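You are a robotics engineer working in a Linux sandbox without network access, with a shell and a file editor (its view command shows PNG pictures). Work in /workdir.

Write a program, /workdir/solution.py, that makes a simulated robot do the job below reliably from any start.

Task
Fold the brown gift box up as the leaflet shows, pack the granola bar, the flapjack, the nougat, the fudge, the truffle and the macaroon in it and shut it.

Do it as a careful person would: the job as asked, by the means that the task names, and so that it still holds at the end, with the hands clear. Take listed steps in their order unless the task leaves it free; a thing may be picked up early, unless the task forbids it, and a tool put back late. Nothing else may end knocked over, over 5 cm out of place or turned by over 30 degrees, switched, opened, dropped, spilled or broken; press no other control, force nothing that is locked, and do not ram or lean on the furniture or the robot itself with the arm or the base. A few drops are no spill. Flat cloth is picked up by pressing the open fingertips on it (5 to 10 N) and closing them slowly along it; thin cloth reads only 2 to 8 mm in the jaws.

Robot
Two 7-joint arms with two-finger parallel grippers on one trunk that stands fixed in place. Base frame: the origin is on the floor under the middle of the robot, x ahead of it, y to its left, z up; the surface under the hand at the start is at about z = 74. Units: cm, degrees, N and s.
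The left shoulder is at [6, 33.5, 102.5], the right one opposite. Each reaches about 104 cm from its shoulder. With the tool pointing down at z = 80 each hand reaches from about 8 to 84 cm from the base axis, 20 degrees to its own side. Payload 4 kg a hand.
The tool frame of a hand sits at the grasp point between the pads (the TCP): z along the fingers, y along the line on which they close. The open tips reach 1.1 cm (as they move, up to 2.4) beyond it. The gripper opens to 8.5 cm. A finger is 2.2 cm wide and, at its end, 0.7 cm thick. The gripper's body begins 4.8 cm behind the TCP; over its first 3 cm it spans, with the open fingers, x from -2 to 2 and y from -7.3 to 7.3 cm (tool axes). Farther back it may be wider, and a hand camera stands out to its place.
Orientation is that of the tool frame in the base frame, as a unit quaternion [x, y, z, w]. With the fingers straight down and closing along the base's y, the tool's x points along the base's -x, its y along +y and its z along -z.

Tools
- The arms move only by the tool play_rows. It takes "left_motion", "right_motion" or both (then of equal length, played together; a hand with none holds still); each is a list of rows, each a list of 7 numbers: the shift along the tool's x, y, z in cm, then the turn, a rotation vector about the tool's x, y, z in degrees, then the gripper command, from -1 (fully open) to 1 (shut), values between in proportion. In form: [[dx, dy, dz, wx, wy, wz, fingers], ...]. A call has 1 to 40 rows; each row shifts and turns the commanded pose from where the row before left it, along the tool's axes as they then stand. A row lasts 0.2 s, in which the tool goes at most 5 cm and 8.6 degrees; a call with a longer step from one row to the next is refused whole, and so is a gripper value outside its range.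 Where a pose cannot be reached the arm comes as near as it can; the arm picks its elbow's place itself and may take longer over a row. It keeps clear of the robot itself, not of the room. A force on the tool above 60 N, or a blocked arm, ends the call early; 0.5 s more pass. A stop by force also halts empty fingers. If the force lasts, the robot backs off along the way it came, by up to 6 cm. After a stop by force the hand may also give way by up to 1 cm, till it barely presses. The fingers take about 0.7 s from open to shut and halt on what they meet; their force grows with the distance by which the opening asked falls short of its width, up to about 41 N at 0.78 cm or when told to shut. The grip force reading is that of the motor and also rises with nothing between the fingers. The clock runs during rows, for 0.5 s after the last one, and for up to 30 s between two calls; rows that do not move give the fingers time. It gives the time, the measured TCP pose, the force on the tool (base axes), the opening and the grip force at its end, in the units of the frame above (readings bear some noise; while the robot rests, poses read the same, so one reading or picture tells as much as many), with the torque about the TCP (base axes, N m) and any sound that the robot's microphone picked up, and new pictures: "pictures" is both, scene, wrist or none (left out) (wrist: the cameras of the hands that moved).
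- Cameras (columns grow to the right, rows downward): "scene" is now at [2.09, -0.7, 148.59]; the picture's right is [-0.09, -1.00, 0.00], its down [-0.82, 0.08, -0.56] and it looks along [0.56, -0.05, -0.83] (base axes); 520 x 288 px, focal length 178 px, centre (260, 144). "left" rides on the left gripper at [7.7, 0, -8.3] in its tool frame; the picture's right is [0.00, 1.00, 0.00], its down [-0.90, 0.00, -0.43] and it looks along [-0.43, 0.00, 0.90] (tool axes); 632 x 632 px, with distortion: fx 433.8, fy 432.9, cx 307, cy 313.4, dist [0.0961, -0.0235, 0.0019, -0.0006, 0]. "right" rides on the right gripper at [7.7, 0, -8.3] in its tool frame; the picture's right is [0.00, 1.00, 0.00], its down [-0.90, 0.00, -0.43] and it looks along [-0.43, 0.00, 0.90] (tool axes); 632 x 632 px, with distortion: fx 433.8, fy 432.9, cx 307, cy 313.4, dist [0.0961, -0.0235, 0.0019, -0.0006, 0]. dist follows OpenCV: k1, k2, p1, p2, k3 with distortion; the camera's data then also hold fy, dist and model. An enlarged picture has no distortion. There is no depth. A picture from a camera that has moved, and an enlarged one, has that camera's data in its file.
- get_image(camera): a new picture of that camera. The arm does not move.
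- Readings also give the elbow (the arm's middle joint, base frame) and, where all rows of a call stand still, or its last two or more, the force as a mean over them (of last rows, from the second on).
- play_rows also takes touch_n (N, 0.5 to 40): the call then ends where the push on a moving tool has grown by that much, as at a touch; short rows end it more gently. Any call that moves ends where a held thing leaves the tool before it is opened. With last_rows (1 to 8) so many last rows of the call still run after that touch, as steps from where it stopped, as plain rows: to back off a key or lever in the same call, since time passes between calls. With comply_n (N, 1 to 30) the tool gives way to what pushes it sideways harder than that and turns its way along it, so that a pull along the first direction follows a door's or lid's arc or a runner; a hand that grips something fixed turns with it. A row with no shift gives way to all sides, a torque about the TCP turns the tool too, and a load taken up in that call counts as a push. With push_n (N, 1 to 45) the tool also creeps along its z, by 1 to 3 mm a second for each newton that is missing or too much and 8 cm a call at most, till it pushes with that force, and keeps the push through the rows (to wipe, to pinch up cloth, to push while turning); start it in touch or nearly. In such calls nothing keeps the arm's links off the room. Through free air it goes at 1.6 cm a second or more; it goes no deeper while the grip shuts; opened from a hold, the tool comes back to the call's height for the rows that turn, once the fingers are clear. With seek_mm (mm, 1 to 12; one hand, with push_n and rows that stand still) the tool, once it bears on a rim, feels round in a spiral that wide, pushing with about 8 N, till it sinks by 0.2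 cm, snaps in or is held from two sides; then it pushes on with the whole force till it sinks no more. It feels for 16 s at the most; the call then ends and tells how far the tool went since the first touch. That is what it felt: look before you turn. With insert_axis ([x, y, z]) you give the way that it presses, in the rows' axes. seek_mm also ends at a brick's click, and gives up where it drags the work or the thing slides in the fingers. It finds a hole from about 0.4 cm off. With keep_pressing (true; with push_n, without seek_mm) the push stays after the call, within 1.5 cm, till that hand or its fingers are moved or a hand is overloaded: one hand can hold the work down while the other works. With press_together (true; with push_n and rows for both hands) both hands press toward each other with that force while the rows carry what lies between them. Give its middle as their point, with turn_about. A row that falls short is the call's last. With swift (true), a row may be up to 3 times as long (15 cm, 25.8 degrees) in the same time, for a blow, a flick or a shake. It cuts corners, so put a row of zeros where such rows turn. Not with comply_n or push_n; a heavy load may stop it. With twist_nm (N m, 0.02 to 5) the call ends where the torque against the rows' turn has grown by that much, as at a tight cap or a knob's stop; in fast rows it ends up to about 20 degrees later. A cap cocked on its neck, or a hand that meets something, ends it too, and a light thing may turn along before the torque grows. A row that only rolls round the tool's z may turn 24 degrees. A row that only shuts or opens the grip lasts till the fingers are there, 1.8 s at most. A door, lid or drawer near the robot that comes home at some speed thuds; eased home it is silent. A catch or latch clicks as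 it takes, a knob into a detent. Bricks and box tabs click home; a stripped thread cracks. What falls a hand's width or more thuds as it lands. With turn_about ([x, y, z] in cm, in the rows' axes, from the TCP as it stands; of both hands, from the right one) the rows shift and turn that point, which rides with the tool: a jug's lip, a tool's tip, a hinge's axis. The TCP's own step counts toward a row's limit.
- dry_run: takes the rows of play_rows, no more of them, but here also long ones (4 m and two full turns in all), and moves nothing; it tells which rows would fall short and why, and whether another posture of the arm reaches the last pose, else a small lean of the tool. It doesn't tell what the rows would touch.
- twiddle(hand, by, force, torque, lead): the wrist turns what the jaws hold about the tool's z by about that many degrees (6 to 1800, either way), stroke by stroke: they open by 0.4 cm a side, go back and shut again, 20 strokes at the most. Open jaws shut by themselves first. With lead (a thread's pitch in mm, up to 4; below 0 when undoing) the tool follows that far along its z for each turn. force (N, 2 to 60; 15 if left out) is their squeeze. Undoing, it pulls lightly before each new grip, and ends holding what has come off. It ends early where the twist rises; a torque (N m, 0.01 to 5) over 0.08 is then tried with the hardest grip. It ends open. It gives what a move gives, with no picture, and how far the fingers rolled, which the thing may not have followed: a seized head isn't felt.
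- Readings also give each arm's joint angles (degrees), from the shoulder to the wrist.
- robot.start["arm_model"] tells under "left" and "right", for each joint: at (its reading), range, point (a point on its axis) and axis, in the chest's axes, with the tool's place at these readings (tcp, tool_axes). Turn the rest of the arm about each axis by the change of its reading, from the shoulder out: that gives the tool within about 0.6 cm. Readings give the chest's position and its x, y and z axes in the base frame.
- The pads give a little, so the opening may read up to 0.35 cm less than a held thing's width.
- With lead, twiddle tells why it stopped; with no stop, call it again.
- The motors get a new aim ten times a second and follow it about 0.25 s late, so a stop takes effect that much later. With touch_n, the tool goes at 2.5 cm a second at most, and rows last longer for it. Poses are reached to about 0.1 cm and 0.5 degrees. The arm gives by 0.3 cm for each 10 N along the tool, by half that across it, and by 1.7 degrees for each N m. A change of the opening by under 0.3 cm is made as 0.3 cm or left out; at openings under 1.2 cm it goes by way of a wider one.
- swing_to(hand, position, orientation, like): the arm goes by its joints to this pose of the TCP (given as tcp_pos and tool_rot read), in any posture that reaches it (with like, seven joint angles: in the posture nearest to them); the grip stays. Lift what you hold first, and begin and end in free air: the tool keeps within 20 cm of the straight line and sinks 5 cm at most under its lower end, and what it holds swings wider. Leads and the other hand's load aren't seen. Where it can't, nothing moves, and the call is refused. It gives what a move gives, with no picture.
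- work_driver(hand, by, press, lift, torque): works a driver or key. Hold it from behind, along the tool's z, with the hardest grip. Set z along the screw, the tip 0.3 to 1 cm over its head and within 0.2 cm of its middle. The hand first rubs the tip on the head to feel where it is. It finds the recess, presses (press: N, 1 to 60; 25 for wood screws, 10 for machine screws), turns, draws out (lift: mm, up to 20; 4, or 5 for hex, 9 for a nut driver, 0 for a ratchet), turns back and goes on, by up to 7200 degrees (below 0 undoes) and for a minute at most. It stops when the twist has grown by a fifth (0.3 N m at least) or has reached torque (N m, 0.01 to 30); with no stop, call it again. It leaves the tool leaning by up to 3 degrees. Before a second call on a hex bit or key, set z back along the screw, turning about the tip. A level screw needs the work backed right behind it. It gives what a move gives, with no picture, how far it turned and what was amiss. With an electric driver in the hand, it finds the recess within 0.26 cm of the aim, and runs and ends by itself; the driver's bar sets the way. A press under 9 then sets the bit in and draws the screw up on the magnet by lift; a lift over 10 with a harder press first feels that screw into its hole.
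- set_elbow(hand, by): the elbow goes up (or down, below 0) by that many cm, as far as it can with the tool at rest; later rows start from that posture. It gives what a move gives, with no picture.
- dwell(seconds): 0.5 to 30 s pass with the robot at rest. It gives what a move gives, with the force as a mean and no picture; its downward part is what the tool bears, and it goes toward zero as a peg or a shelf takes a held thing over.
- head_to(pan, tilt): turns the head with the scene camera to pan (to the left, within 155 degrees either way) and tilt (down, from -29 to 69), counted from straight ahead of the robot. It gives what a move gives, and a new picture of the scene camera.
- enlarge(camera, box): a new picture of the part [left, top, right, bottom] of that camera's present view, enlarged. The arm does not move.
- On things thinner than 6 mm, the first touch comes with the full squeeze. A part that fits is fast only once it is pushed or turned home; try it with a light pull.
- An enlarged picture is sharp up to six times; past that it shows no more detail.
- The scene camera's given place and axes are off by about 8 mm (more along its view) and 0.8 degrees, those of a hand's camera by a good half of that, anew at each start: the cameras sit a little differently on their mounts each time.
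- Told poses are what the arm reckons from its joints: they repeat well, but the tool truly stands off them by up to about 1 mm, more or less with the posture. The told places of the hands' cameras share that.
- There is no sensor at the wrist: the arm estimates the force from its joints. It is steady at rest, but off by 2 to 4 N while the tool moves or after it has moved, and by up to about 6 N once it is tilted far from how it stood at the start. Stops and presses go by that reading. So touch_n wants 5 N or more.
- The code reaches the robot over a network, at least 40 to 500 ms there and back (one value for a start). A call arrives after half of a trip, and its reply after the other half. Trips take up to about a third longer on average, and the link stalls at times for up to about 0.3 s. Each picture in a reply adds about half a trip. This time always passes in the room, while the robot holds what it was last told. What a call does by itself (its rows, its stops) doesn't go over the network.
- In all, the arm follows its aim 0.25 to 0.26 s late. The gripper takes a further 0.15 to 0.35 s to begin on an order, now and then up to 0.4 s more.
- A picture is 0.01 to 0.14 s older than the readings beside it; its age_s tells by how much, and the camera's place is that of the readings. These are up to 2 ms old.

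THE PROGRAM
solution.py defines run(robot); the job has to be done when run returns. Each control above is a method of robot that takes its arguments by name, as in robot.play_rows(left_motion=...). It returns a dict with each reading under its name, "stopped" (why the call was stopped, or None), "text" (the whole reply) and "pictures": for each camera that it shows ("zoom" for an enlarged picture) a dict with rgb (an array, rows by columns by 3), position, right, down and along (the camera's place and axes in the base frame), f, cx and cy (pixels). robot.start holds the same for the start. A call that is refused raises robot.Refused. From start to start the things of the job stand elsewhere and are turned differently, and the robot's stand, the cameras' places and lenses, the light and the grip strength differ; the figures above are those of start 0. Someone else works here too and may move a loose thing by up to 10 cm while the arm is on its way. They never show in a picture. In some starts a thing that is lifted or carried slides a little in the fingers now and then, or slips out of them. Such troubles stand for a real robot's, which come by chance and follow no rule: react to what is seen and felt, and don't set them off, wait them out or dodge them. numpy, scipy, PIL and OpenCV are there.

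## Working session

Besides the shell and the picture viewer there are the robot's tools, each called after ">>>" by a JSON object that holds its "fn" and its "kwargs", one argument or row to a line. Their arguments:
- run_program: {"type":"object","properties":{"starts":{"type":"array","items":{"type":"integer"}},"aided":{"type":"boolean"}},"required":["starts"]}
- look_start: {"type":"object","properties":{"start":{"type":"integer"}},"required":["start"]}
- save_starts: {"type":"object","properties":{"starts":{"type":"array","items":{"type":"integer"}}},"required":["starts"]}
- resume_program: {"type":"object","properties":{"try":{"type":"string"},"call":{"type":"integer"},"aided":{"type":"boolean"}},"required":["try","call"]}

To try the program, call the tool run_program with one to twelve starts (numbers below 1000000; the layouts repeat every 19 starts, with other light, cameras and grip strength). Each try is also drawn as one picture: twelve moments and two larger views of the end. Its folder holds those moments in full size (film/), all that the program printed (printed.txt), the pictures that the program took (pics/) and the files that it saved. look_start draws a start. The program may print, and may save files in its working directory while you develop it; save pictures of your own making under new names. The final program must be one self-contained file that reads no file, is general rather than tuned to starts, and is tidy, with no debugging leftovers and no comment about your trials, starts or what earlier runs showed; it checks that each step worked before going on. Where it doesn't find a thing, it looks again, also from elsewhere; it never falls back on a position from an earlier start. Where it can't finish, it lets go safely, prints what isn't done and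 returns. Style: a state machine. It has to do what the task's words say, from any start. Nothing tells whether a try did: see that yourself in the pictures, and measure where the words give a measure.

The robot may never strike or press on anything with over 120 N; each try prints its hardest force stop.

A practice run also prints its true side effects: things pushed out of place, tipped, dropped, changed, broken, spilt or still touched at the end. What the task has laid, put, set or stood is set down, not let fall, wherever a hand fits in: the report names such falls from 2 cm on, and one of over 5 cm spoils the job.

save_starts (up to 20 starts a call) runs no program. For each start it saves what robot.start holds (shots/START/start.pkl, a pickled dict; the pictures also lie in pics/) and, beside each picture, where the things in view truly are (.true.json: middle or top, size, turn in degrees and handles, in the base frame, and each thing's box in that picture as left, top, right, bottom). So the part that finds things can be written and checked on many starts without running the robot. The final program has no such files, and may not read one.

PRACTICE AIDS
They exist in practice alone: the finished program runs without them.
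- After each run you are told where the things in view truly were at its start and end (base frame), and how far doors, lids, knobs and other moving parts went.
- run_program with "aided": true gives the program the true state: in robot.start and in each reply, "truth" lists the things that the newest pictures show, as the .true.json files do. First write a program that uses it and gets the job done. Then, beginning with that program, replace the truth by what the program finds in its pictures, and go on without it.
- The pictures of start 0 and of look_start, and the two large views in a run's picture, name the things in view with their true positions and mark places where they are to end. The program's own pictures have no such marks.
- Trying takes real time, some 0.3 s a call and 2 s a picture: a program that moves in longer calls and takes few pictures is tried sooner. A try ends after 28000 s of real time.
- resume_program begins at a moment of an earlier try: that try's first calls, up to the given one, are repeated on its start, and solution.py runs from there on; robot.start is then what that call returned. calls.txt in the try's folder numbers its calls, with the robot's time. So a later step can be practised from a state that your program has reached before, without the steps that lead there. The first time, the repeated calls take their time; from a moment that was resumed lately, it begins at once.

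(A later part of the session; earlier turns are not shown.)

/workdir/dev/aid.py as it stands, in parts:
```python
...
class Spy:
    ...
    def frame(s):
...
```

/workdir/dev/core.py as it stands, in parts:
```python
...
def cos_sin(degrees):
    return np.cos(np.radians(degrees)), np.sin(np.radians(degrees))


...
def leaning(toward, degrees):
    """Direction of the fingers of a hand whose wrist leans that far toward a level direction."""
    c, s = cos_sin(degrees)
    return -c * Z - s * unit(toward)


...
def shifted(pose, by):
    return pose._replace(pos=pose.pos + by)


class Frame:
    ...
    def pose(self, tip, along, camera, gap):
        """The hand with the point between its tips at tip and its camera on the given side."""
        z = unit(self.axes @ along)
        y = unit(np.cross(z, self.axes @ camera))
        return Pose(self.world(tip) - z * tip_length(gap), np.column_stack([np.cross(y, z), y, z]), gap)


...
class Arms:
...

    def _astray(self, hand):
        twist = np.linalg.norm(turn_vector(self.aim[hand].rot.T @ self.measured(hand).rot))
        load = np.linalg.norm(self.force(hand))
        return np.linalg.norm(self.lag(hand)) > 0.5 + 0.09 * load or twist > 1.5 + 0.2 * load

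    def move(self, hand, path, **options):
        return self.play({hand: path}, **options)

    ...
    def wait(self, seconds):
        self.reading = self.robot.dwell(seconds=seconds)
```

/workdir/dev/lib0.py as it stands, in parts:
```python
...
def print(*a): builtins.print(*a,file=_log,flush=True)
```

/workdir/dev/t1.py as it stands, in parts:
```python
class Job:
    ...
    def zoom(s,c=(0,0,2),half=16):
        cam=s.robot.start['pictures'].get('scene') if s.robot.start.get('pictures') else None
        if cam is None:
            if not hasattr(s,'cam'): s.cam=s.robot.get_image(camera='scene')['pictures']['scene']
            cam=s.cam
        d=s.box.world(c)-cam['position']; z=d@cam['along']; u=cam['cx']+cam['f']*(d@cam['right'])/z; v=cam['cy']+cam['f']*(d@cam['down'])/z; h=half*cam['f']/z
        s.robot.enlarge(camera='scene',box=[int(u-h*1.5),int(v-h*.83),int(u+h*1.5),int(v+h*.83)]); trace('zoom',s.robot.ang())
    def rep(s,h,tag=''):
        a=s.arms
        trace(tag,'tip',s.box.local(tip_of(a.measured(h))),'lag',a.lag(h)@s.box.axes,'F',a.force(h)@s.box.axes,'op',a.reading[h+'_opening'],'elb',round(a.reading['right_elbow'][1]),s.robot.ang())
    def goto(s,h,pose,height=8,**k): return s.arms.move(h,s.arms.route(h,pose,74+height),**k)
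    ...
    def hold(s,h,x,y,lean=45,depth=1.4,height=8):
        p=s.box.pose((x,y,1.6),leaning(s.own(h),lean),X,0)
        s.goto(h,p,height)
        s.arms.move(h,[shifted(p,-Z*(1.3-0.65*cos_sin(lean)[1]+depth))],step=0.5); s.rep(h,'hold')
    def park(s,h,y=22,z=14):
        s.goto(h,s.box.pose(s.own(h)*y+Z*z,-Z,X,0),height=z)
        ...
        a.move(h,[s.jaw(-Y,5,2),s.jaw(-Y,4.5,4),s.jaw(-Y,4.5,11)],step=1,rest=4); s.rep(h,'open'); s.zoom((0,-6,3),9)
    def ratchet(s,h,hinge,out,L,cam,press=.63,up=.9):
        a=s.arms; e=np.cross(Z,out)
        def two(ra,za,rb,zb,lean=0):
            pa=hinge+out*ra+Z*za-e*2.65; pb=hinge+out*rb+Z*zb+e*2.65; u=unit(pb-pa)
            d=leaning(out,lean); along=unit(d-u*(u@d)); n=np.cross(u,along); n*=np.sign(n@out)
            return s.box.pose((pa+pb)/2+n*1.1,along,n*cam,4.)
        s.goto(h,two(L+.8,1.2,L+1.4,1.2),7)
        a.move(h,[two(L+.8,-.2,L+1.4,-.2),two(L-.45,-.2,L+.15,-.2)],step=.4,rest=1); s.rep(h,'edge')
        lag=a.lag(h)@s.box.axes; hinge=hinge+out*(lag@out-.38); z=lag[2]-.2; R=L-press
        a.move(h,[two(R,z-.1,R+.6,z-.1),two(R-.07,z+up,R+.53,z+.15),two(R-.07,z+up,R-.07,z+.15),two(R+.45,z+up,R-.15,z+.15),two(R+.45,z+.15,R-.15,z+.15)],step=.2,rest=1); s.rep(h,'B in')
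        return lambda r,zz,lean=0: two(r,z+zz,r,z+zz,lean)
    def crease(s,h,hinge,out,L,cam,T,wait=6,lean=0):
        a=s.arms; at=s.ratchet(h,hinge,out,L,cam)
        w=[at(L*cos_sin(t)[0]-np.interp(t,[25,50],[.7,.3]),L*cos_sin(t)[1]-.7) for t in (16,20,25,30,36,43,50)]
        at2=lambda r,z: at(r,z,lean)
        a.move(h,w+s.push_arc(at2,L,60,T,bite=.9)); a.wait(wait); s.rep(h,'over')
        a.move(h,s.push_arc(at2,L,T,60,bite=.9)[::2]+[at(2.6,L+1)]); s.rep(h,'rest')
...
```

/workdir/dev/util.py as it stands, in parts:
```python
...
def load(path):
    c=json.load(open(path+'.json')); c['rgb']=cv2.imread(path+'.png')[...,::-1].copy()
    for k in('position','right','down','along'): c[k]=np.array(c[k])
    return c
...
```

View /workdir/start0/pics/000_scene.png

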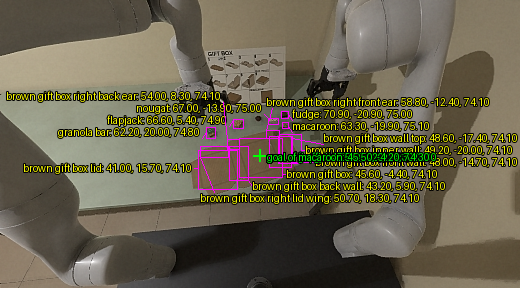

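```bash
cd /workdir && ls runs | head -20; for d in runs/00[0-3]*; do echo $d; ls $d/pics | grep png | head -30; done; cat shots/9/*.true.json shots/9/pics/*scene.true.json 2>/dev/null | python -c "
import sys,json
t=json.load(sys.stdin)
for k in (t['things'] if isinstance(t,dict) else t): print(json.dumps(k)[:400])
print([ (k,v) for k,v in t.items() if k!='things'] if isinstance(t,dict) else '')
"
```

```text
002_start1
003_start9
004_start9
005_start3
006_start9
007_start9
008_start9
009_start28
009_start47
009_start9
010_start9
011_start9
012_start9
013_start9
014_start10
014_start13
014_start14
014_start9
015_start10
015_start13
runs/002_start1
000_left.png
000_right.png
000_scene.png
runs/003_start9
000_left.png
000_right.png
000_scene.png
004_right.png
005_zoom.png
006_zoom.png
007_zoom.png
008_zoom.png
011_scene.png
012_zoom.png
013_zoom.png
{"name": "brown gift box", "centre": [39.9, -2.8, 74.1], "size": [17.3, 16.3, 0.3], "yaw": 2.0, "tilt": 0, "foot_top_z": [74.0, 74.3], "box": [254, 136, 297, 176]}
{"name": "granola bar", "centre": [65.5, 21.9, 74.8], "size": [2.8, 6.2, 1.7], "yaw": 134.0, "tilt": 0, "foot_top_z": [74.0, 75.7], "box": [217, 97, 230, 109]}
{"name": "brown gift box inside", "top": [39.9, -2.6, 74.3], "size": [14.6, 12.6], "yaw": 2.0}
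{"name": "flapjack", "centre": [58.9, 7.9, 74.9], "size": [3.6, 4.6, 1.8], "yaw": 7.0, "tilt": 0, "foot_top_z": [74.0, 75.8], "box": [247, 111, 258, 120]}
{"name": "nougat", "centre": [57.1, -19.9, 75.0], "size": [2.4, 5.0, 2.0], "yaw": 150.0, "tilt": 0, "foot_top_z": [74.0, 76.0], "box": [309, 117, 322, 127]}
{"name": "fudge", "centre": [67.4, -6.0, 75.0], "size": [3.2, 3.2, 2.0], "yaw": 7.0, "tilt": 0, "foot_top_z": [74.0, 76.0], "box": [280, 99, 288, 106]}
{"name": "truffle", "centre": [64.5, -23.3, 75.1], "size": [3.5, 3.5, 2.2], "yaw": 149.0, "tilt": 0, "foot_top_z": [74.0, 76.2], "box": [318, 106, 326, 113]}
{"name": "macaroon", "centre": [60.0, -6.2, 75.1], "size": [3.5, 3.5, 2.2], "yaw": 59.0, "tilt": 0, "foot_top_z": [74.0, 76.2], "box": [280, 111, 288, 119]}
{"name": "brown gift box back wall", "centre": [39.6, 7.8, 74.1], "moves": "turns", "axis": [1.0, 0.03, 0.0], "pivot": [39.6, 5.4, 74.1], "now": -0.0, "shut_open": [90.0, 0.0], "box": [241, 136, 256, 175]}
{"name": "brown gift box lid", "centre": [39.3, 17.8, 74.1], "moves": "turns", "axis": [1.0, 0.03, 0.0], "pivot": [39.5, 10.2, 74.1], "now": 0.0, "shut_open": [90.0, 0.0], "box": [202, 136, 244, 174]}
{"name": "brown gift box right lid wing", "centre": [49.3, 18.4, 74.1], "handles": [[50.6, 19.6, 74.1]], "moves": "turns", "axis": [0.03, -1.0, 0.0], "pivot": [47.5, 18.1, 74.1], "now": 0.0, "shut_open": [90.0, 0.0], "box": [210, 129, 243, 137]}
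{"name": "brown gift box right back ear", "centre": [50.6, 8.0, 74.1], "handles": [[50.1, 10.1, 74.1]], "moves": "turns", "axis": [1.0, 0.03, 0.0], "pivot": [50.8, 5.4, 74.1], "now": 0.0, "shut_open": [90.0, 0.0], "box": [244, 127, 257, 136]}
{"name": "brown gift box inner wall", "centre": [40.3, -18.8, 74.1], "handles": [[40.4, -20.3, 74.1]], "moves": "turns", "axis": [-1.0, -0.03, 0.0], "pivot": [40.3, -16.4, 74.1], "now": 0.0, "shut_open": [90.0, 0.0], "box": [307, 138, 323, 176]}
{"name": "brown gift box wall top", "centre": [40.3, -16.1, 74.1], "moves": "turns", "axis": [-1.0, -0.03, 0.0], "pivot": [40.2, -15.7, 74.1], "now": -0.0, "shut_open": [90.0, 0.0], "box": [306, 138, 311, 176]}
{"name": "brown gift box lid flap", "centre": [39.0, 27.4, 74.1], "handles": [[39.0, 28.7, 74.1]], "moves": "turns", "axis": [1.0, 0.03, 0.0], "pivot": [39.1, 25.5, 74.1], "now": 0.0, "shut_open": [90.0, 0.0], "box": [192, 137, 208, 171]}
{"name": "brown gift box left lid wing", "centre": [29.2, 17.9, 74.1], "handles": [[27.8, 18.9, 74.1]], "moves": "turns", "axis": [-0.03, 1.0, 0.0], "pivot": [31.1, 17.6, 74.1], "now": 0.0, "shut_open": [90.0, 0.0], "box": [203, 172, 240, 183]}
[('time_s', 0.0)]
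```

```bash
cd /workdir && dev/mont 2 1.6 runs/003_start9/pics/005_zoom.png runs/003_start9/pics/006_zoom.png runs/003_start9/pics/007_zoom.png runs/003_start9/pics/008_zoom.png
```

```text
(no output)
```

View /workdir/tmp/a.png

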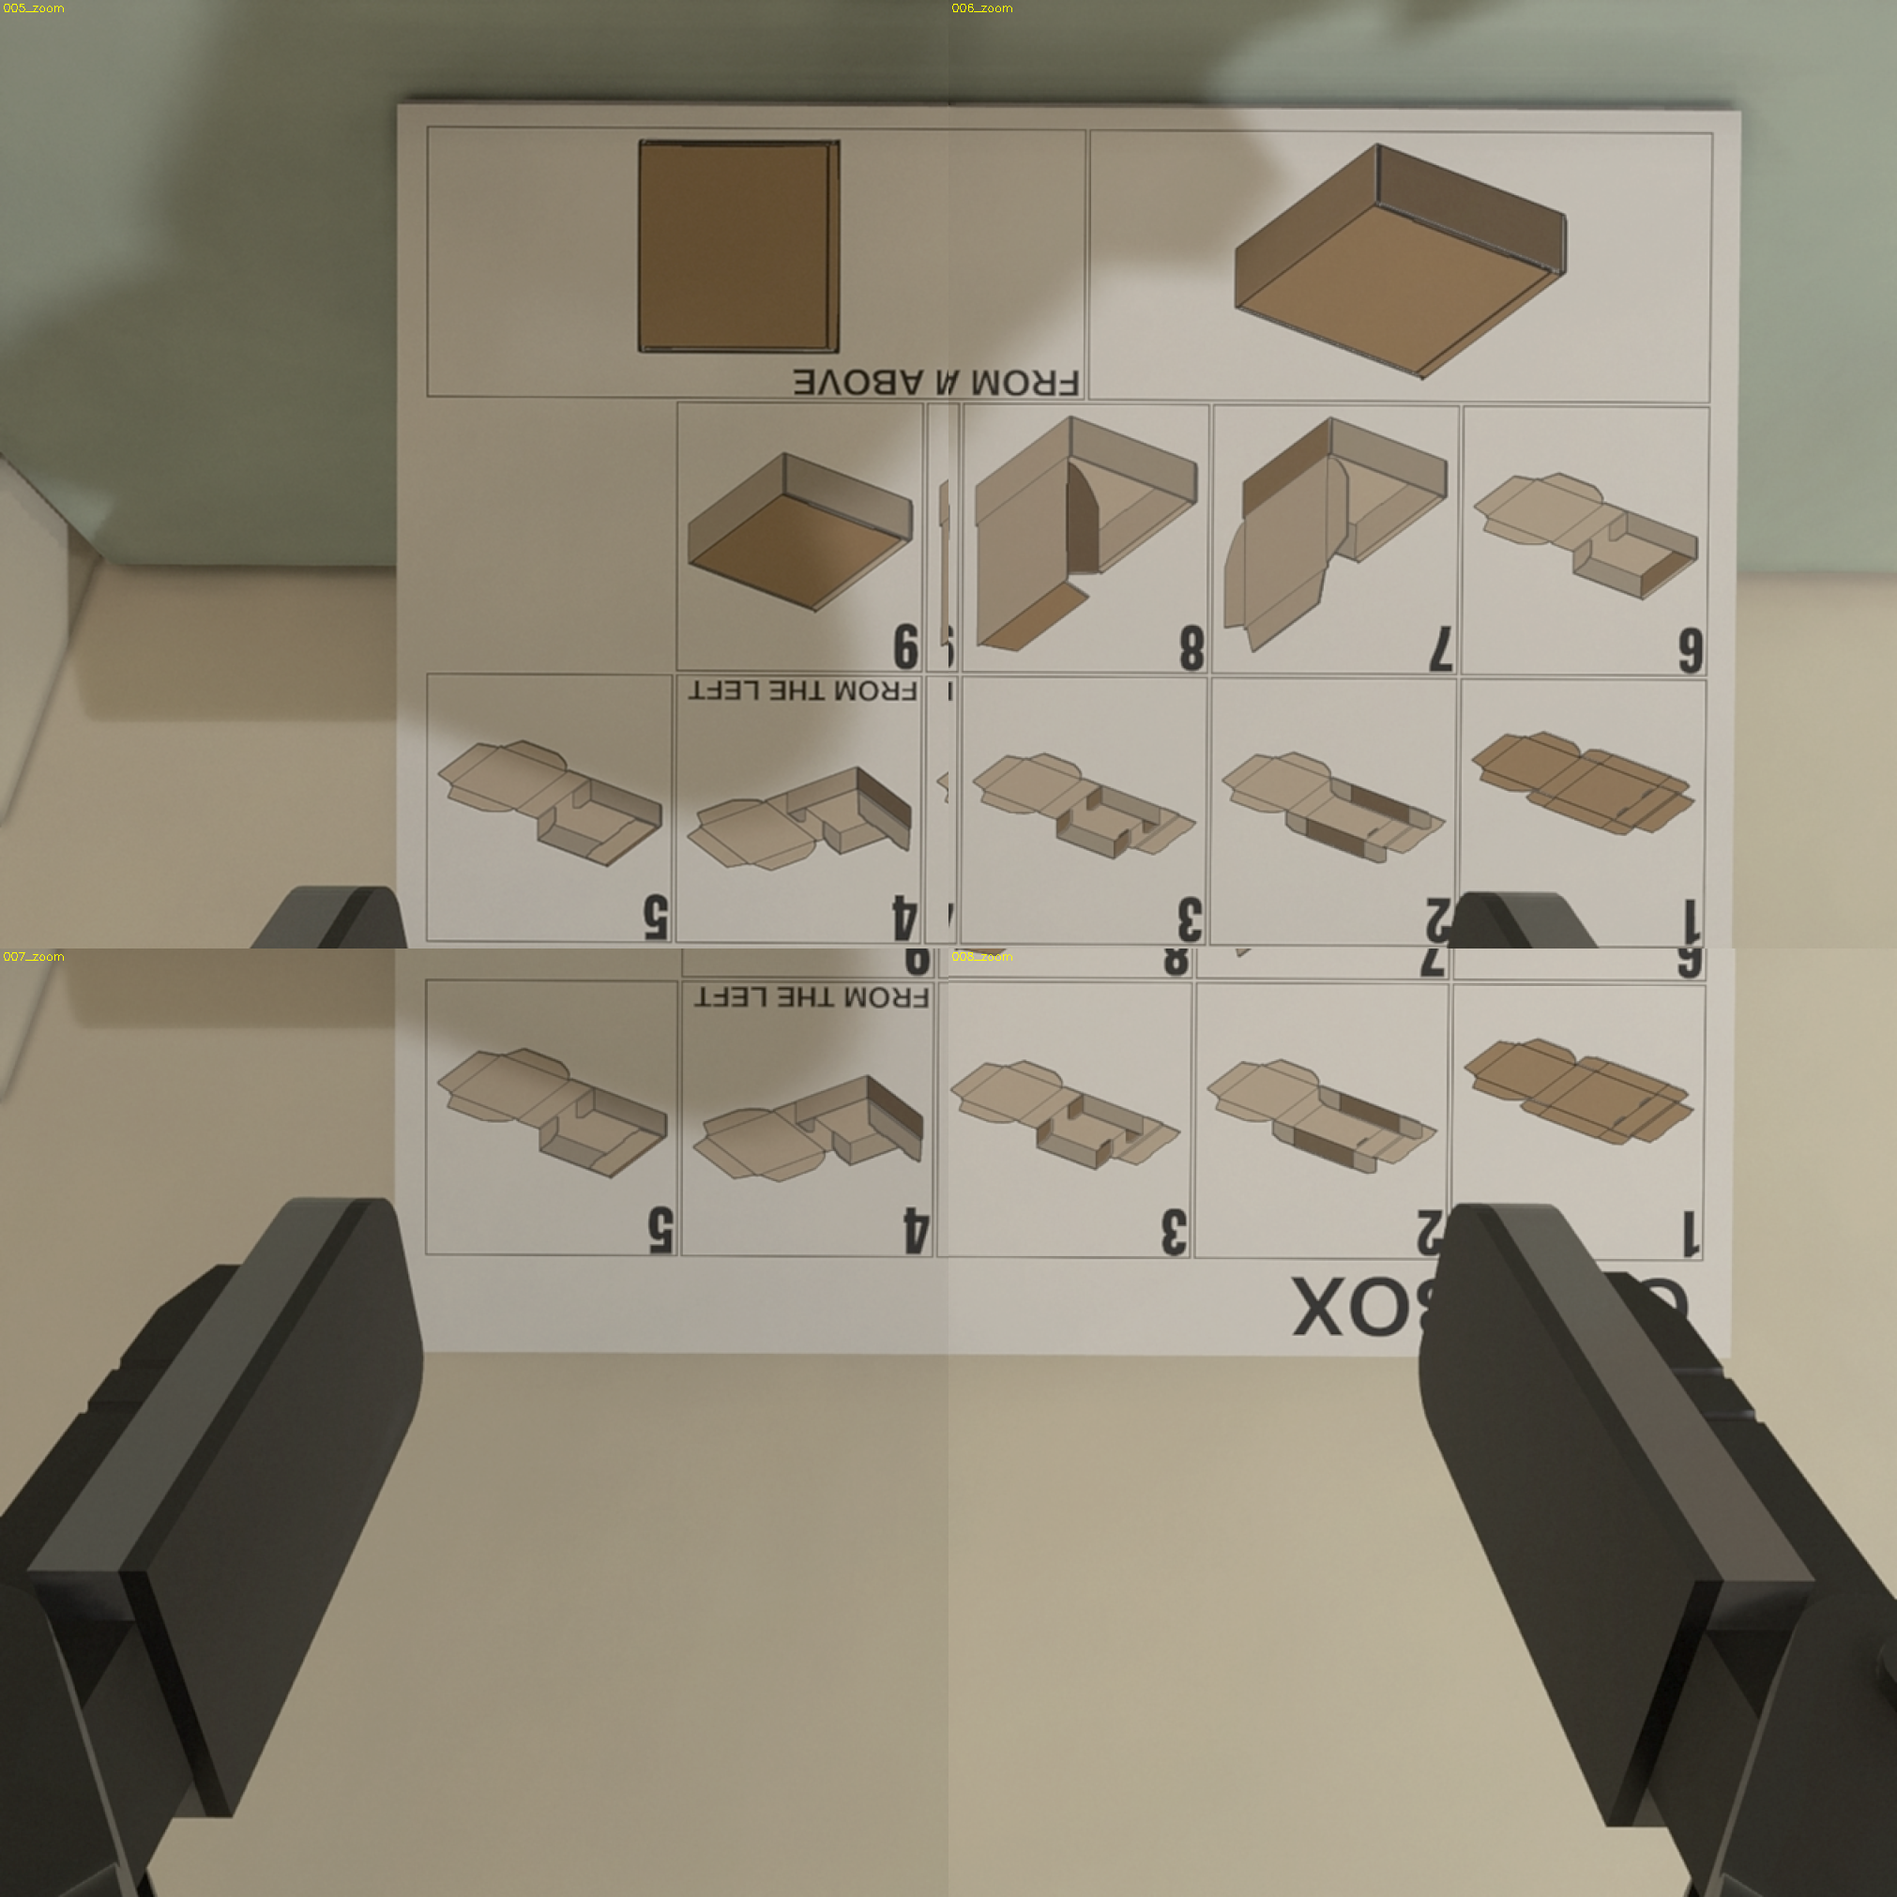

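```bash
cd /workdir
cat > dev/e11.py <<'E'
def edge_pose(s,hinge,out,r,z,psi,gap,lean=0):
    """psi: 0 camera toward box, 90 camera +X"""
    c,n=cos_sin(psi); cam=-out*c+X*n
    return s.box.pose(hinge+out*(r+1.1*abs(c)+(gap/2+1.3)*abs(n))+Z*z,leaning(out,lean),cam,gap)
def run(robot):
    s=Job(robot); a=s.arms; L=24.1
    s.park('right',6,10); s.park('left',20,10); s.box=s.robot.frame()
    s.hold('right',0,-3.5,lean=0,depth=1.3); s.box=s.robot.frame()
    at=s.ratchet('left',Y*8.15,Y,L,-1,press=.4,up=1.3)
    a.move('left',[at(L*cos_sin(t)[0]-.35,L*cos_sin(t)[1]-1.1) for t in np.linspace(4,45,10)],rest=2); s.rep('left','45')
    P=lambda t: edge_pose(s,Y*8.15,Y,L*cos_sin(t)[0],L*cos_sin(t)[1]-np.interp(t,[45,60],[1.1,2]),np.interp(t,[50,80],[0,90]),np.interp(t,[50,65],[4,0]),np.interp(t,[70,95],[0,20]))
    a.move('left',[P(t) for t in np.linspace(48,102,16)]); s.rep('left','up'); a.wait(5); s.rep('left','held'); s.zoom((0,6,8),16)
    a.move('left',[edge_pose(s,Y*8.15,Y,L*cos_sin(t)[0]+np.interp(t,[20,50],[2,0]),L*cos_sin(t)[1]-2,90,0,np.interp(t,[70,95],[0,20])) for t in np.linspace(95,20,10)]); s.rep('left','off'); s.zoom((0,10,5),16)
    s.goto('left',s.box.pose((0,23,19),-Z,X,0),19)
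    p=s.box.pose((0,25.4,1.6),leaning(Y,45),X,0)
    a.move('left',[s.box.pose((0,24.5,7),-Z,X,0),p],step=2); s.rep('left','down')
    a.move('left',[shifted(p,-Z*(1.3-0.46+1.6))],step=.5); s.rep('left','hold'); a.wait(5)
    a.move('right',[s.box.pose((0,-2.5,5),-Z,X,0),s.box.pose((0,0,10),-Z,X,0),s.box.pose((0,6,14),-Z,X,0)],step=1); s.rep('right','let go'); s.zoom((0,8,5),16)
    for sg in (1,-1):
        s.crease('right',X*sg*8.2+Y*21.9,X*sg,4.,sg,142)
    s.zoom((0,14,3),14)
    s.hold('right',0,16.5,lean=0,depth=1.5); s.park('left',34,10)
    s.crease('left',Y*28.26,Y,4.,1,150,lean=15); s.park('left',34,16)
    a.move('right',[s.box.pose((0,16,4),-Z,X,0),s.box.pose((0,14,9),-Z,X,0),s.box.pose((0,8,14),-Z,X,0)],step=.6); s.rep('right','let go'); s.park('right',18,14); s.zoom((0,8,5),16)
E
sed -i 's/def ratchet(s,h,hinge,out,L,cam,press=.63,up=.9)/def ratchet(s,h,hinge,out,L,cam,press=.72,up=.8)/' dev/t1.py; dev/mk dev/e11.py
```

```text
(no output)
```

>>> {"fn": "resume_program", "kwargs": {
  "try": "023_start9",
  "call": 76,
  "aided": true
}}

```text
start 9: the program ran to its end; ended at 365 s after 46 calls; force stops 0; side effects: none; picture: runs/025_start9/film.png
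truly, at the start (base frame, cm): brown gift box middle [39.9, -2.8, 74.1], turned 2.0 degrees; granola bar middle [65.5, 21.9, 74.8], turned 134.0 degrees; brown gift box inside top [39.9, -2.6, 74.3], turned 2.0 degrees; flapjack middle [58.9, 7.9, 74.9], turned 7.0 degrees; nougat middle [57.1, -19.9, 75.0], turned 150.0 degrees; fudge middle [67.4, -6.0, 75.0], turned 7.0 degrees; truffle middle [64.5, -23.3, 75.1], turned 149.0 degrees; macaroon middle [60.0, -6.2, 75.1], turned 59.0 degrees; brown gift box back wall middle [39.6, 7.8, 74.1], turned to -0.0 degrees (shut 90.0, open 0.0); brown gift box lid middle [39.3, 17.8, 74.1], turned to 0.0 degrees (shut 90.0, open 0.0); brown gift box right lid wing middle [49.3, 18.4, 74.1], turned to 0.0 degrees (shut 90.0, open 0.0); brown gift box right back ear middle [50.6, 8.0, 74.1], turned to 0.0 degrees (shut 90.0, open 0.0); brown gift box inner wall middle [40.3, -18.8, 74.1], turned to 0.0 degrees (shut 90.0, open 0.0); brown gift box wall top middle [40.3, -16.1, 74.1], turned to -0.0 degrees (shut 90.0, open 0.0); brown gift box lid flap middle [39.0, 27.4, 74.1], turned to 0.0 degrees (shut 90.0, open 0.0); brown gift box left lid wing middle [29.2, 17.9, 74.1], turned to 0.0 degrees (shut 90.0, open 0.0)
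truly, at the end (base frame, cm): brown gift box middle [40.0, -3.2, 74.1], turned 2.0 degrees; granola bar middle [65.5, 21.9, 74.8], turned 134.0 degrees; brown gift box inside top [40.0, -3.0, 74.3], turned 2.0 degrees; flapjack middle [58.9, 7.9, 74.9], turned 7.0 degrees; nougat middle [57.1, -19.9, 75.0], turned 150.0 degrees; fudge middle [67.4, -6.0, 75.0], turned 7.0 degrees; truffle middle [64.5, -23.3, 75.1], turned 149.0 degrees; macaroon middle [60.0, -6.2, 75.1], turned 59.0 degrees; brown gift box wall top middle [40.3, -11.0, 79.0], turned to 80.5 degrees (shut 90.0, open 0.0); brown gift box lid flap middle [38.8, 26.9, 76.5], turned to 0.0 degrees (shut 90.0, open 0.0); brown gift box front wall middle [40.4, -11.4, 76.6], turned to 89.5 degrees (shut 90.0, open 0.0); brown gift box inner wall middle [40.3, -10.6, 76.7], turned to 98.6 degrees (shut 90.0, open 0.0); brown gift box left front ear middle [34.6, -11.3, 76.6], turned to 89.6 degrees (shut 90.0, open 0.0); brown gift box right front ear middle [46.1, -10.8, 76.6], turned to 89.6 degrees (shut 90.0, open 0.0); brown gift box lid middle [39.2, 17.4, 75.3], turned to 4.9 degrees (shut 90.0, open 0.0); brown gift box left lid wing middle [30.7, 17.1, 77.1], turned to 80.8 degrees (shut 90.0, open 0.0)
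truly, parts that move: brown gift box back wall turns from 90 (shut) to 0 (open) degrees: -0 at the start, -0 to 5 on the way, 2.3 at the end; brown gift box lid turns from 90 (shut) to 0 (open) degrees: 0 at the start, -0.1 to 26.3 on the way, 4.9 at the end; brown gift box right lid wing turns from 90 (shut) to 0 (open) degrees: 0 at the start, 0 to 134.4 on the way, 78.8 at the end; brown gift box right back ear turns from 90 (shut) to 0 (open) degrees: 0 at the start, 0 to 87.3 on the way, 87.2 at the end; brown gift box inner wall turns from 90 (shut) to 0 (open) degrees: 0 at the start, 0 to 98.6 on the way, 98.6 at the end; brown gift box wall top turns from 90 (shut) to 0 (open) degrees: -0 at the start, -0 to 80.5 on the way, 80.5 at the end; brown gift box lid flap turns from 90 (shut) to 0 (open) degrees: 0 at the start, 0 to 2.6 on the way, 0 at the end; brown gift box left lid wing turns from 90 (shut) to 0 (open) degrees: 0 at the start, 0 to 137.6 on the way, 80.8 at the end
```

```bash
cd /workdir && dev/pr 220; d=runs/$(ls runs | tail -1); dev/mont 2 1 $d/pics/*zoom.png
```

```text
== /workdir/runs/025_start9
STOP None ['left'] [(array([-0.01,  0.49, -1.09]), [26.4, 24.7, 0.3, 116.4, 0.8, 39.8, -29.5], [21.99, 25.68, 140.7])]
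hold tip [ 0.08 -3.39  0.2 ] lag [0.08 0.1  1.2 ] F [-5.04 -5.9  23.6 ] op 0.0 elb -18 #4 t=221 fw=90 iw=98 lfe=90 ls=89 rbe=87 rfe=90 rs=89 wt=80 box [39.9, -3.1, 74.1] 2.0 0
edge tip [ 0.21 33.62  0.03] lag [0.08 0.41 0.23] F [1.37 8.95 7.3 ] op 4.03 elb -18 #6 t=228 fw=90 iw=98 lfe=90 ls=89 rbe=87 rfe=90 rs=89 wt=80 box [39.9, -3.1, 74.1] 2.0 0
B in tip [-0.27 33.57  0.15] lag [-0.13  0.43 -0.03] F [-2.24  6.3   1.1 ] op 3.99 elb -18 #7 t=232 fw=90 iw=98 lfe=90 ls=89 l=2 rbe=87 rfe=90 rs=89 wt=80 box [39.9, -3.1, 74.1] 2.0 0
45 tip [-0.05 25.98 15.99] lag [-0.05 -0.    0.02] F [-0.81  2.24 -0.2 ] op 3.99 elb -18 #8 t=235 fw=90 iw=98 lfe=90 ls=89 l=26 lf=3 rbe=87 rfe=90 rs=89 wt=80 box [39.9, -3.1, 74.1] 2.0 0
   TEXT 9 left hand out of reach, approached as far as the arm can: row 24 (row 24: the arm would meet the other arm; short by 0.5 cm and 0.0 degrees)
up tip [-0.08  4.87 21.52] lag [-0.09  0.41 -0.05] F [-0.35  1.22 -1.7 ] op 0.0 elb -18 #9 t=240 bw=5 fw=90 iw=98 lfe=90 ls=89 l=15 rbe=87 rfe=90 rs=89 wt=80 box [39.9, -3.1, 74.1] 2.0 0
held tip [-0.09  4.88 21.53] lag [-0.1   0.43 -0.04] F [-0.25  1.31 -1.8 ] op 0.0 elb -18 #10 t=246 bw=5 fw=90 iw=98 lfe=90 ls=89 l=15 rbe=87 rfe=90 rs=89 wt=80 box [40.0, -3.1, 74.1] 2.0 0
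zoom #12 t=246 bw=5 fw=90 iw=98 lbe=88 lfe=90 ls=89 rbe=87 rfe=90 rs=89 wt=80 box [40.0, -3.1, 74.1] 2.0 0
off tip [-0.01 34.68  6.34] lag [-0.    0.59  0.1 ] F [-0.79  0.33 -1.5 ] op 0.0 elb -18 #13 t=251 fw=90 iw=98 lbe=88 lfe=90 ls=89 lf=1 rbe=87 rfe=90 rs=89 wt=80 box [40.0, -3.1, 74.1] 2.0 0
zoom #14 t=251 fw=90 iw=98 lbe=88 lfe=90 ls=89 lf=1 rbe=87 rfe=90 rs=89 wt=80 box [40.0, -3.1, 74.1] 2.0 0
down tip [ 0.02 25.94  1.73] lag [0.02 0.53 0.14] F [ 0.8   0.07 -2.3 ] op 0.0 elb -18 #16 t=257 fw=90 iw=98 lfe=90 ls=89 l=4 lf=1 rfe=90 rs=89 wt=80 box [40.0, -3.1, 74.1] 2.0 0
hold tip [-0.02 25.97  0.6 ] lag [-0.02  0.57  1.43] F [ 1.14  3.36 36.9 ] op 0.0 elb -18 #17 t=259 fw=90 iw=98 lfe=90 ls=89 lf=1 rfe=90 rs=89 wt=80 box [40.0, -3.1, 74.1] 2.0 0
let go tip [-0.02  5.95 14.11] lag [-0.02 -0.05  0.11] F [-0.87 -1.67 -1.1 ] op 0.0 elb -18 #19 t=270 bw=1 lbe=88 ls=89 lf=1 rbe=87 rs=89 wt=80 box [40.0, -3.1, 74.3] 2.0 1
zoom #20 t=270 bw=1 lbe=88 ls=89 lf=1 rbe=87 rs=89 wt=80 box [40.0, -3.1, 74.3] 2.0 1
edge tip [13.58 21.75  0.02] lag [ 0.42 -0.03  0.22] F [ 4.78 -0.7   0.  ] op 3.96 elb -4 #22 t=276 bw=1 lbe=88 ls=89 lf=1 rbe=87 rfe=90 rs=89 box [40.0, -3.1, 74.3] 2.0 1
B in tip [13.44 21.9   0.32] lag [ 0.65 -0.13  0.15] F [ 7.63  0.49 -2.  ] op 3.99 elb -4 #23 t=280 bw=1 lbe=88 ls=89 lf=1 rbe=87 rfe=90 rlw=12 rs=89 box [39.9, -3.1, 74.3] 2.0 1
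over tip [ 7.12 21.88  2.56] lag [ 0.12 -0.03  0.36] F [ 1.54 -1.56  3.3 ] op 4.03 elb -5 #25 t=292 bw=1 lbe=88 ls=89 lf=1 rbe=87 rfe=90 rlw=134 rs=89 box [39.8, -3.1, 74.3] 2.0 1
rest tip [12.   21.92  5.15] lag [0.05 0.01 0.13] F [-1.13 -0.75  0.1 ] op 3.99 elb -5 #26 t=294 bw=1 lbe=88 ls=89 lf=1 rbe=87 rfe=90 rlw=79 rs=89 box [39.8, -3.1, 74.3] 2.0 1
edge tip [-13.46  22.06   0.02] lag [-0.32  0.03  0.22] F [-4.82 -0.4   2.8 ] op 3.99 elb -3 #28 t=300 bw=1 lbe=88 lfe=90 ls=89 lf=1 rbe=87 rlw=79 rs=89 box [39.8, -3.1, 74.3] 2.0 1
B in tip [-13.42  21.73   0.03] lag [-0.73 -0.05 -0.14] F [-9.7 -2.3 -0.8] op 3.99 elb -4 #29 t=303 bw=1 lbe=88 lfe=90 llw=8 ls=89 lf=1 rbe=87 rlw=79 rs=89 box [39.9, -3.1, 74.4] 2.0 1
over tip [-6.89 21.91  2.44] lag [-0.    0.01  0.24] F [-3.15 -1.17  1.6 ] op 3.99 elb -5 #31 t=315 bw=1 lbe=88 lfe=90 llw=138 ls=89 lf=1 rbe=87 rlw=79 rs=89 box [39.9, -3.1, 74.4] 2.0 1
rest tip [-11.73  21.95   5.09] lag [0.1  0.04 0.07] F [ 0.77 -0.63 -0.3 ] op 3.99 elb -6 #32 t=318 bw=1 lbe=88 lfe=90 llw=81 ls=89 lf=1 rbe=87 rlw=79 rs=89 box [39.9, -3.1, 74.4] 2.0 1
zoom #33 t=318 bw=1 iw=98 lbe=88 lfe=90 llw=81 ls=89 lf=1 rbe=87 rlw=79 rs=89 box [39.9, -3.1, 74.4] 2.0 1
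hold tip [ 0.12 16.54  0.17] lag [0.12 0.03 1.37] F [-4.79 -7.01 24.  ] op 0.0 elb -7 #35 t=323 bw=1 iw=98 lbe=88 llw=81 ls=89 lf=1 rbe=87 rlw=79 rs=89 wt=80 box [39.9, -3.1, 74.4] 2.0 1
edge tip [ 0.11 33.82  0.05] lag [-0.02  0.61  0.25] F [-0.58  2.93  2.4 ] op 3.99 elb -7 #38 t=332 bw=1 iw=98 lbe=88 llw=81 ls=89 lf=1 rbe=87 rlw=79 rs=89 wt=80 box [40.0, -3.1, 74.4] 2.0 1
B in tip [-0.05 33.54  0.4 ] lag [0.07 0.52 0.2 ] F [0.51 0.28 0.5 ] op 3.99 elb -7 #39 t=336 bw=1 iw=98 lbe=88 llw=81 ls=89 rbe=87 rlw=79 rs=89 wt=80 box [40.0, -3.1, 74.4] 2.0 1
over tip [ 0.02 27.48  1.7 ] lag [0.02 0.53 0.11] F [ 1.99  2.22 -1.  ] op 3.99 elb -7 #41 t=347 bw=1 iw=98 lbe=88 llw=81 ls=89 rbe=87 rlw=79 rs=89 wt=80 box [40.0, -3.1, 74.4] 2.0 1
rest tip [ 0.05 32.78  5.18] lag [0.05 0.58 0.13] F [0.44 0.98 0.9 ] op 3.99 elb -7 #42 t=350 bw=1 iw=98 lbe=88 llw=81 ls=89 rbe=87 rlw=79 rs=89 wt=80 box [40.0, -3.1, 74.4] 2.0 1
let go tip [ 0.08  7.98 14.22] lag [ 0.08 -0.03  0.22] F [ 0.81  0.27 -1.8 ] op 0.0 elb -17 #44 t=362 bw=2 iw=99 lbe=88 llw=81 ls=89 l=5 rbe=87 rlw=79 rs=89 wt=80 box [40.0, -3.2, 74.1] 2.0 0
zoom #46 t=365 fw=90 iw=99 lfe=90 llw=81 l=5 rfe=90 rlw=79 wt=80 box [40.0, -3.2, 74.1] 2.0 0
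```

View /workdir/tmp/a.png

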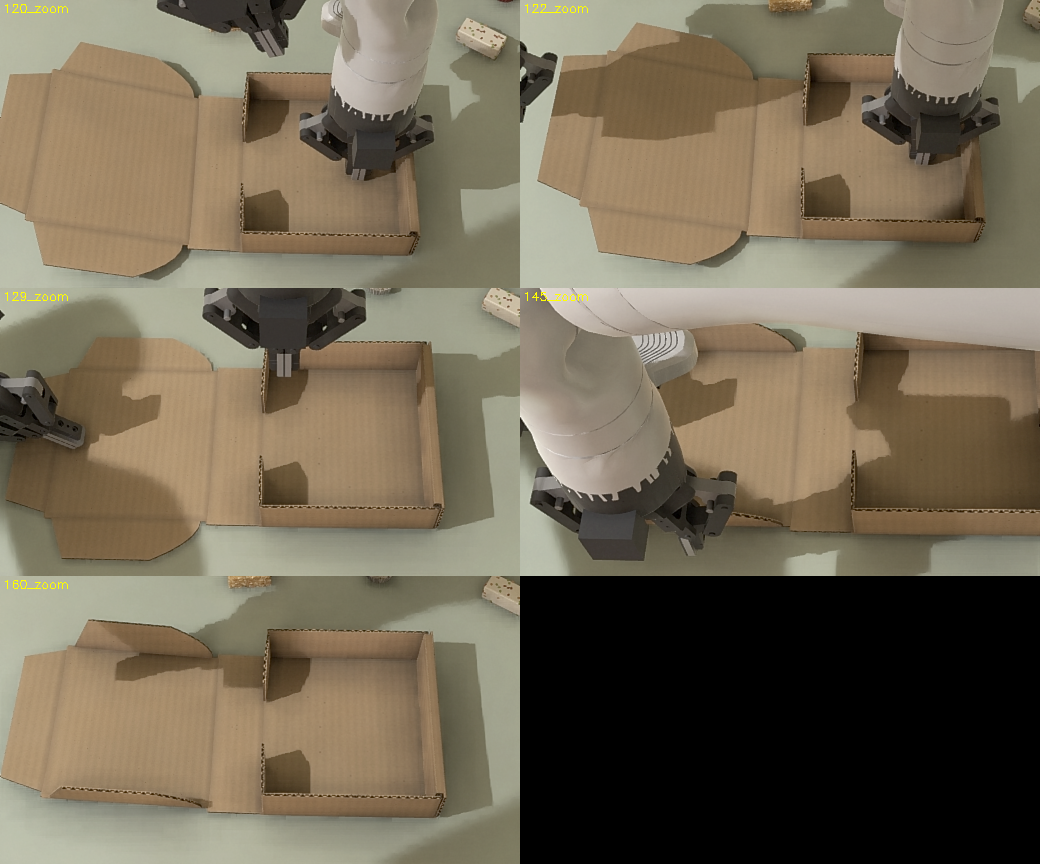

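```bash
cd /workdir
python - <<'E'
s=open('dev/core.py').read()
s=s.replace('''    def _astray(self, hand):
''','''    def _astray(self, hand):
        if hand + " hand out of reach" in self.reading["text"]:
            return True
''')
open('dev/core.py','w').write(s)
E
cat > dev/e11.py <<'E'
def run(robot):
    s=Job(robot); a=s.arms
    s.park('right',6,10); s.park('left',20,10); s.box=s.robot.frame()
    s.hold('right',-2,1.5,lean=0,depth=2); s.box=s.robot.frame()
    R=11.
    P=lambda t,d,z=0: s.box.pose((13.3+d,8.15+R*cos_sin(t)[0],R*cos_sin(t)[1]+z),-Z,X,0)
    s.goto('left',P(0,.8,1.2),7)
    a.move('left',[P(0,.8,-.2),P(0,-.55,-.2)],step=.4,rest=1); s.rep('left','edge')
    for ts in ((1,2,4,6,10),(15,20,25),(30,35,40,45),(55,65,75),(85,93)):
        a.move('left',[P(t,-.55,-.05) for t in ts],rest=1); s.rep('left','lift')
    s.zoom((0,6,8),16)
    a.move('left',[P(t,-.55,-.05) for t in range(85,10,-10)]); s.rep('left','lower')
    a.move('left',[P(15,1.5)]); s.rep('left','off'); s.zoom((0,10,5),16)
    s.goto('left',s.box.pose((0,23,14),-Z,X,0),14)
    p=s.box.pose((0,25.4,1.6),leaning(Y,45),X,0)
    a.move('left',[s.box.pose((0,24.5,7),-Z,X,0),p],step=2); s.rep('left','down')
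    a.move('left',[shifted(p,-Z*(1.3-0.46+1.6))],step=.5); s.rep('left','hold'); a.wait(5)
    a.move('right',[s.box.pose((-2,2,5),-Z,X,0),s.box.pose((0,3,10),-Z,X,0),s.box.pose((0,6,14),-Z,X,0)],step=1); s.rep('right','let go'); s.zoom((0,8,5),16)
    for sg in (1,-1):
        s.crease('right',X*sg*8.2+Y*21.9,X*sg,4.,sg,142)
    s.hold('right',0,16.5,lean=0,depth=1.5); s.park('left',34,10)
    s.crease('left',Y*28.26,Y,4.,1,150,lean=15); s.park('left',34,16)
    a.move('right',[s.box.pose((0,16,4),-Z,X,0),s.box.pose((0,14,9),-Z,X,0),s.box.pose((0,8,14),-Z,X,0)],step=.6); s.rep('right','let go'); s.park('right',18,14); s.zoom((0,8,5),16)
E
dev/mk dev/e11.py
```

```text
(no output)
```

>>> {"fn": "resume_program", "kwargs": {
  "try": "023_start9",
  "call": 76,
  "aided": true
}}

```text
start 9: the program ran to its end; ended at 355 s after 47 calls; force stops 0; side effects: none; picture: runs/026_start9/film.png
truly, at the start (base frame, cm): brown gift box middle [39.9, -2.8, 74.1], turned 2.0 degrees; granola bar middle [65.5, 21.9, 74.8], turned 134.0 degrees; brown gift box inside top [39.9, -2.6, 74.3], turned 2.0 degrees; flapjack middle [58.9, 7.9, 74.9], turned 7.0 degrees; nougat middle [57.1, -19.9, 75.0], turned 150.0 degrees; fudge middle [67.4, -6.0, 75.0], turned 7.0 degrees; truffle middle [64.5, -23.3, 75.1], turned 149.0 degrees; macaroon middle [60.0, -6.2, 75.1], turned 59.0 degrees; brown gift box back wall middle [39.6, 7.8, 74.1], turned to -0.0 degrees (shut 90.0, open 0.0); brown gift box lid middle [39.3, 17.8, 74.1], turned to 0.0 degrees (shut 90.0, open 0.0); brown gift box right lid wing middle [49.3, 18.4, 74.1], turned to 0.0 degrees (shut 90.0, open 0.0); brown gift box right back ear middle [50.6, 8.0, 74.1], turned to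 0.0 degrees (shut 90.0, open 0.0); brown gift box inner wall middle [40.3, -18.8, 74.1], turned to 0.0 degrees (shut 90.0, open 0.0); brown gift box wall top middle [40.3, -16.1, 74.1], turned to -0.0 degrees (shut 90.0, open 0.0); brown gift box lid flap middle [39.0, 27.4, 74.1], turned to 0.0 degrees (shut 90.0, open 0.0); brown gift box left lid wing middle [29.2, 17.9, 74.1], turned to 0.0 degrees (shut 90.0, open 0.0)
truly, at the end (base frame, cm): brown gift box middle [40.0, -3.1, 74.2], turned 3.0 degrees; granola bar middle [65.5, 21.9, 74.8], turned 134.0 degrees; brown gift box inside top [40.0, -2.9, 74.3], turned 3.0 degrees; flapjack middle [58.9, 7.9, 74.9], turned 7.0 degrees; nougat middle [57.1, -19.9, 75.0], turned 150.0 degrees; fudge middle [67.4, -6.0, 75.0], turned 7.0 degrees; truffle middle [64.5, -23.3, 75.1], turned 149.0 degrees; macaroon middle [60.0, -6.2, 75.1], turned 59.0 degrees; brown gift box wall top middle [40.3, -11.0, 79.0], turned to 80.5 degrees (shut 90.0, open 0.0); brown gift box front wall middle [40.3, -11.3, 76.6], turned to 89.5 degrees (shut 90.0, open 0.0); brown gift box lid flap middle [38.7, 25.2, 76.1], turned to 87.3 degrees (shut 90.0, open 0.0); brown gift box inner wall middle [40.3, -10.6, 76.7], turned to 98.5 degrees (shut 90.0, open 0.0); brown gift box right front ear middle [46.1, -10.7, 76.6], turned to 89.6 degrees (shut 90.0, open 0.0); brown gift box left front ear middle [34.5, -11.2, 76.6], turned to 89.6 degrees (shut 90.0, open 0.0); brown gift box right lid wing middle [47.5, 18.2, 76.0], turned to 79.1 degrees (shut 90.0, open 0.0); brown gift box lid middle [39.0, 17.5, 74.1], turned to 0.0 degrees (shut 90.0, open 0.0)
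truly, parts that move: brown gift box back wall turns from 90 (shut) to 0 (open) degrees: -0 at the start, -0 to 6.9 on the way, -0 at the end; brown gift box lid turns from 90 (shut) to 0 (open) degrees: 0 at the start, -0.4 to 2.7 on the way, 0 at the end; brown gift box right lid wing turns from 90 (shut) to 0 (open) degrees: 0 at the start, 0 to 134.8 on the way, 79.1 at the end; brown gift box right back ear turns from 90 (shut) to 0 (open) degrees: 0 at the start, 0 to 87.3 on the way, 87.2 at the end; brown gift box inner wall turns from 90 (shut) to 0 (open) degrees: 0 at the start, 0 to 98.5 on the way, 98.5 at the end; brown gift box wall top turns from 90 (shut) to 0 (open) degrees: -0 at the start, -0 to 80.5 on the way, 80.5 at the end; brown gift box lid flap turns from 90 (shut) to 0 (open) degrees: 0 at the start, -0.2 to 148.1 on the way, 87.3 at the end; brown gift box left lid wing turns from 90 (shut) to 0 (open) degrees: 0 at the start, 0 to 138.3 on the way, 81.2 at the end
```

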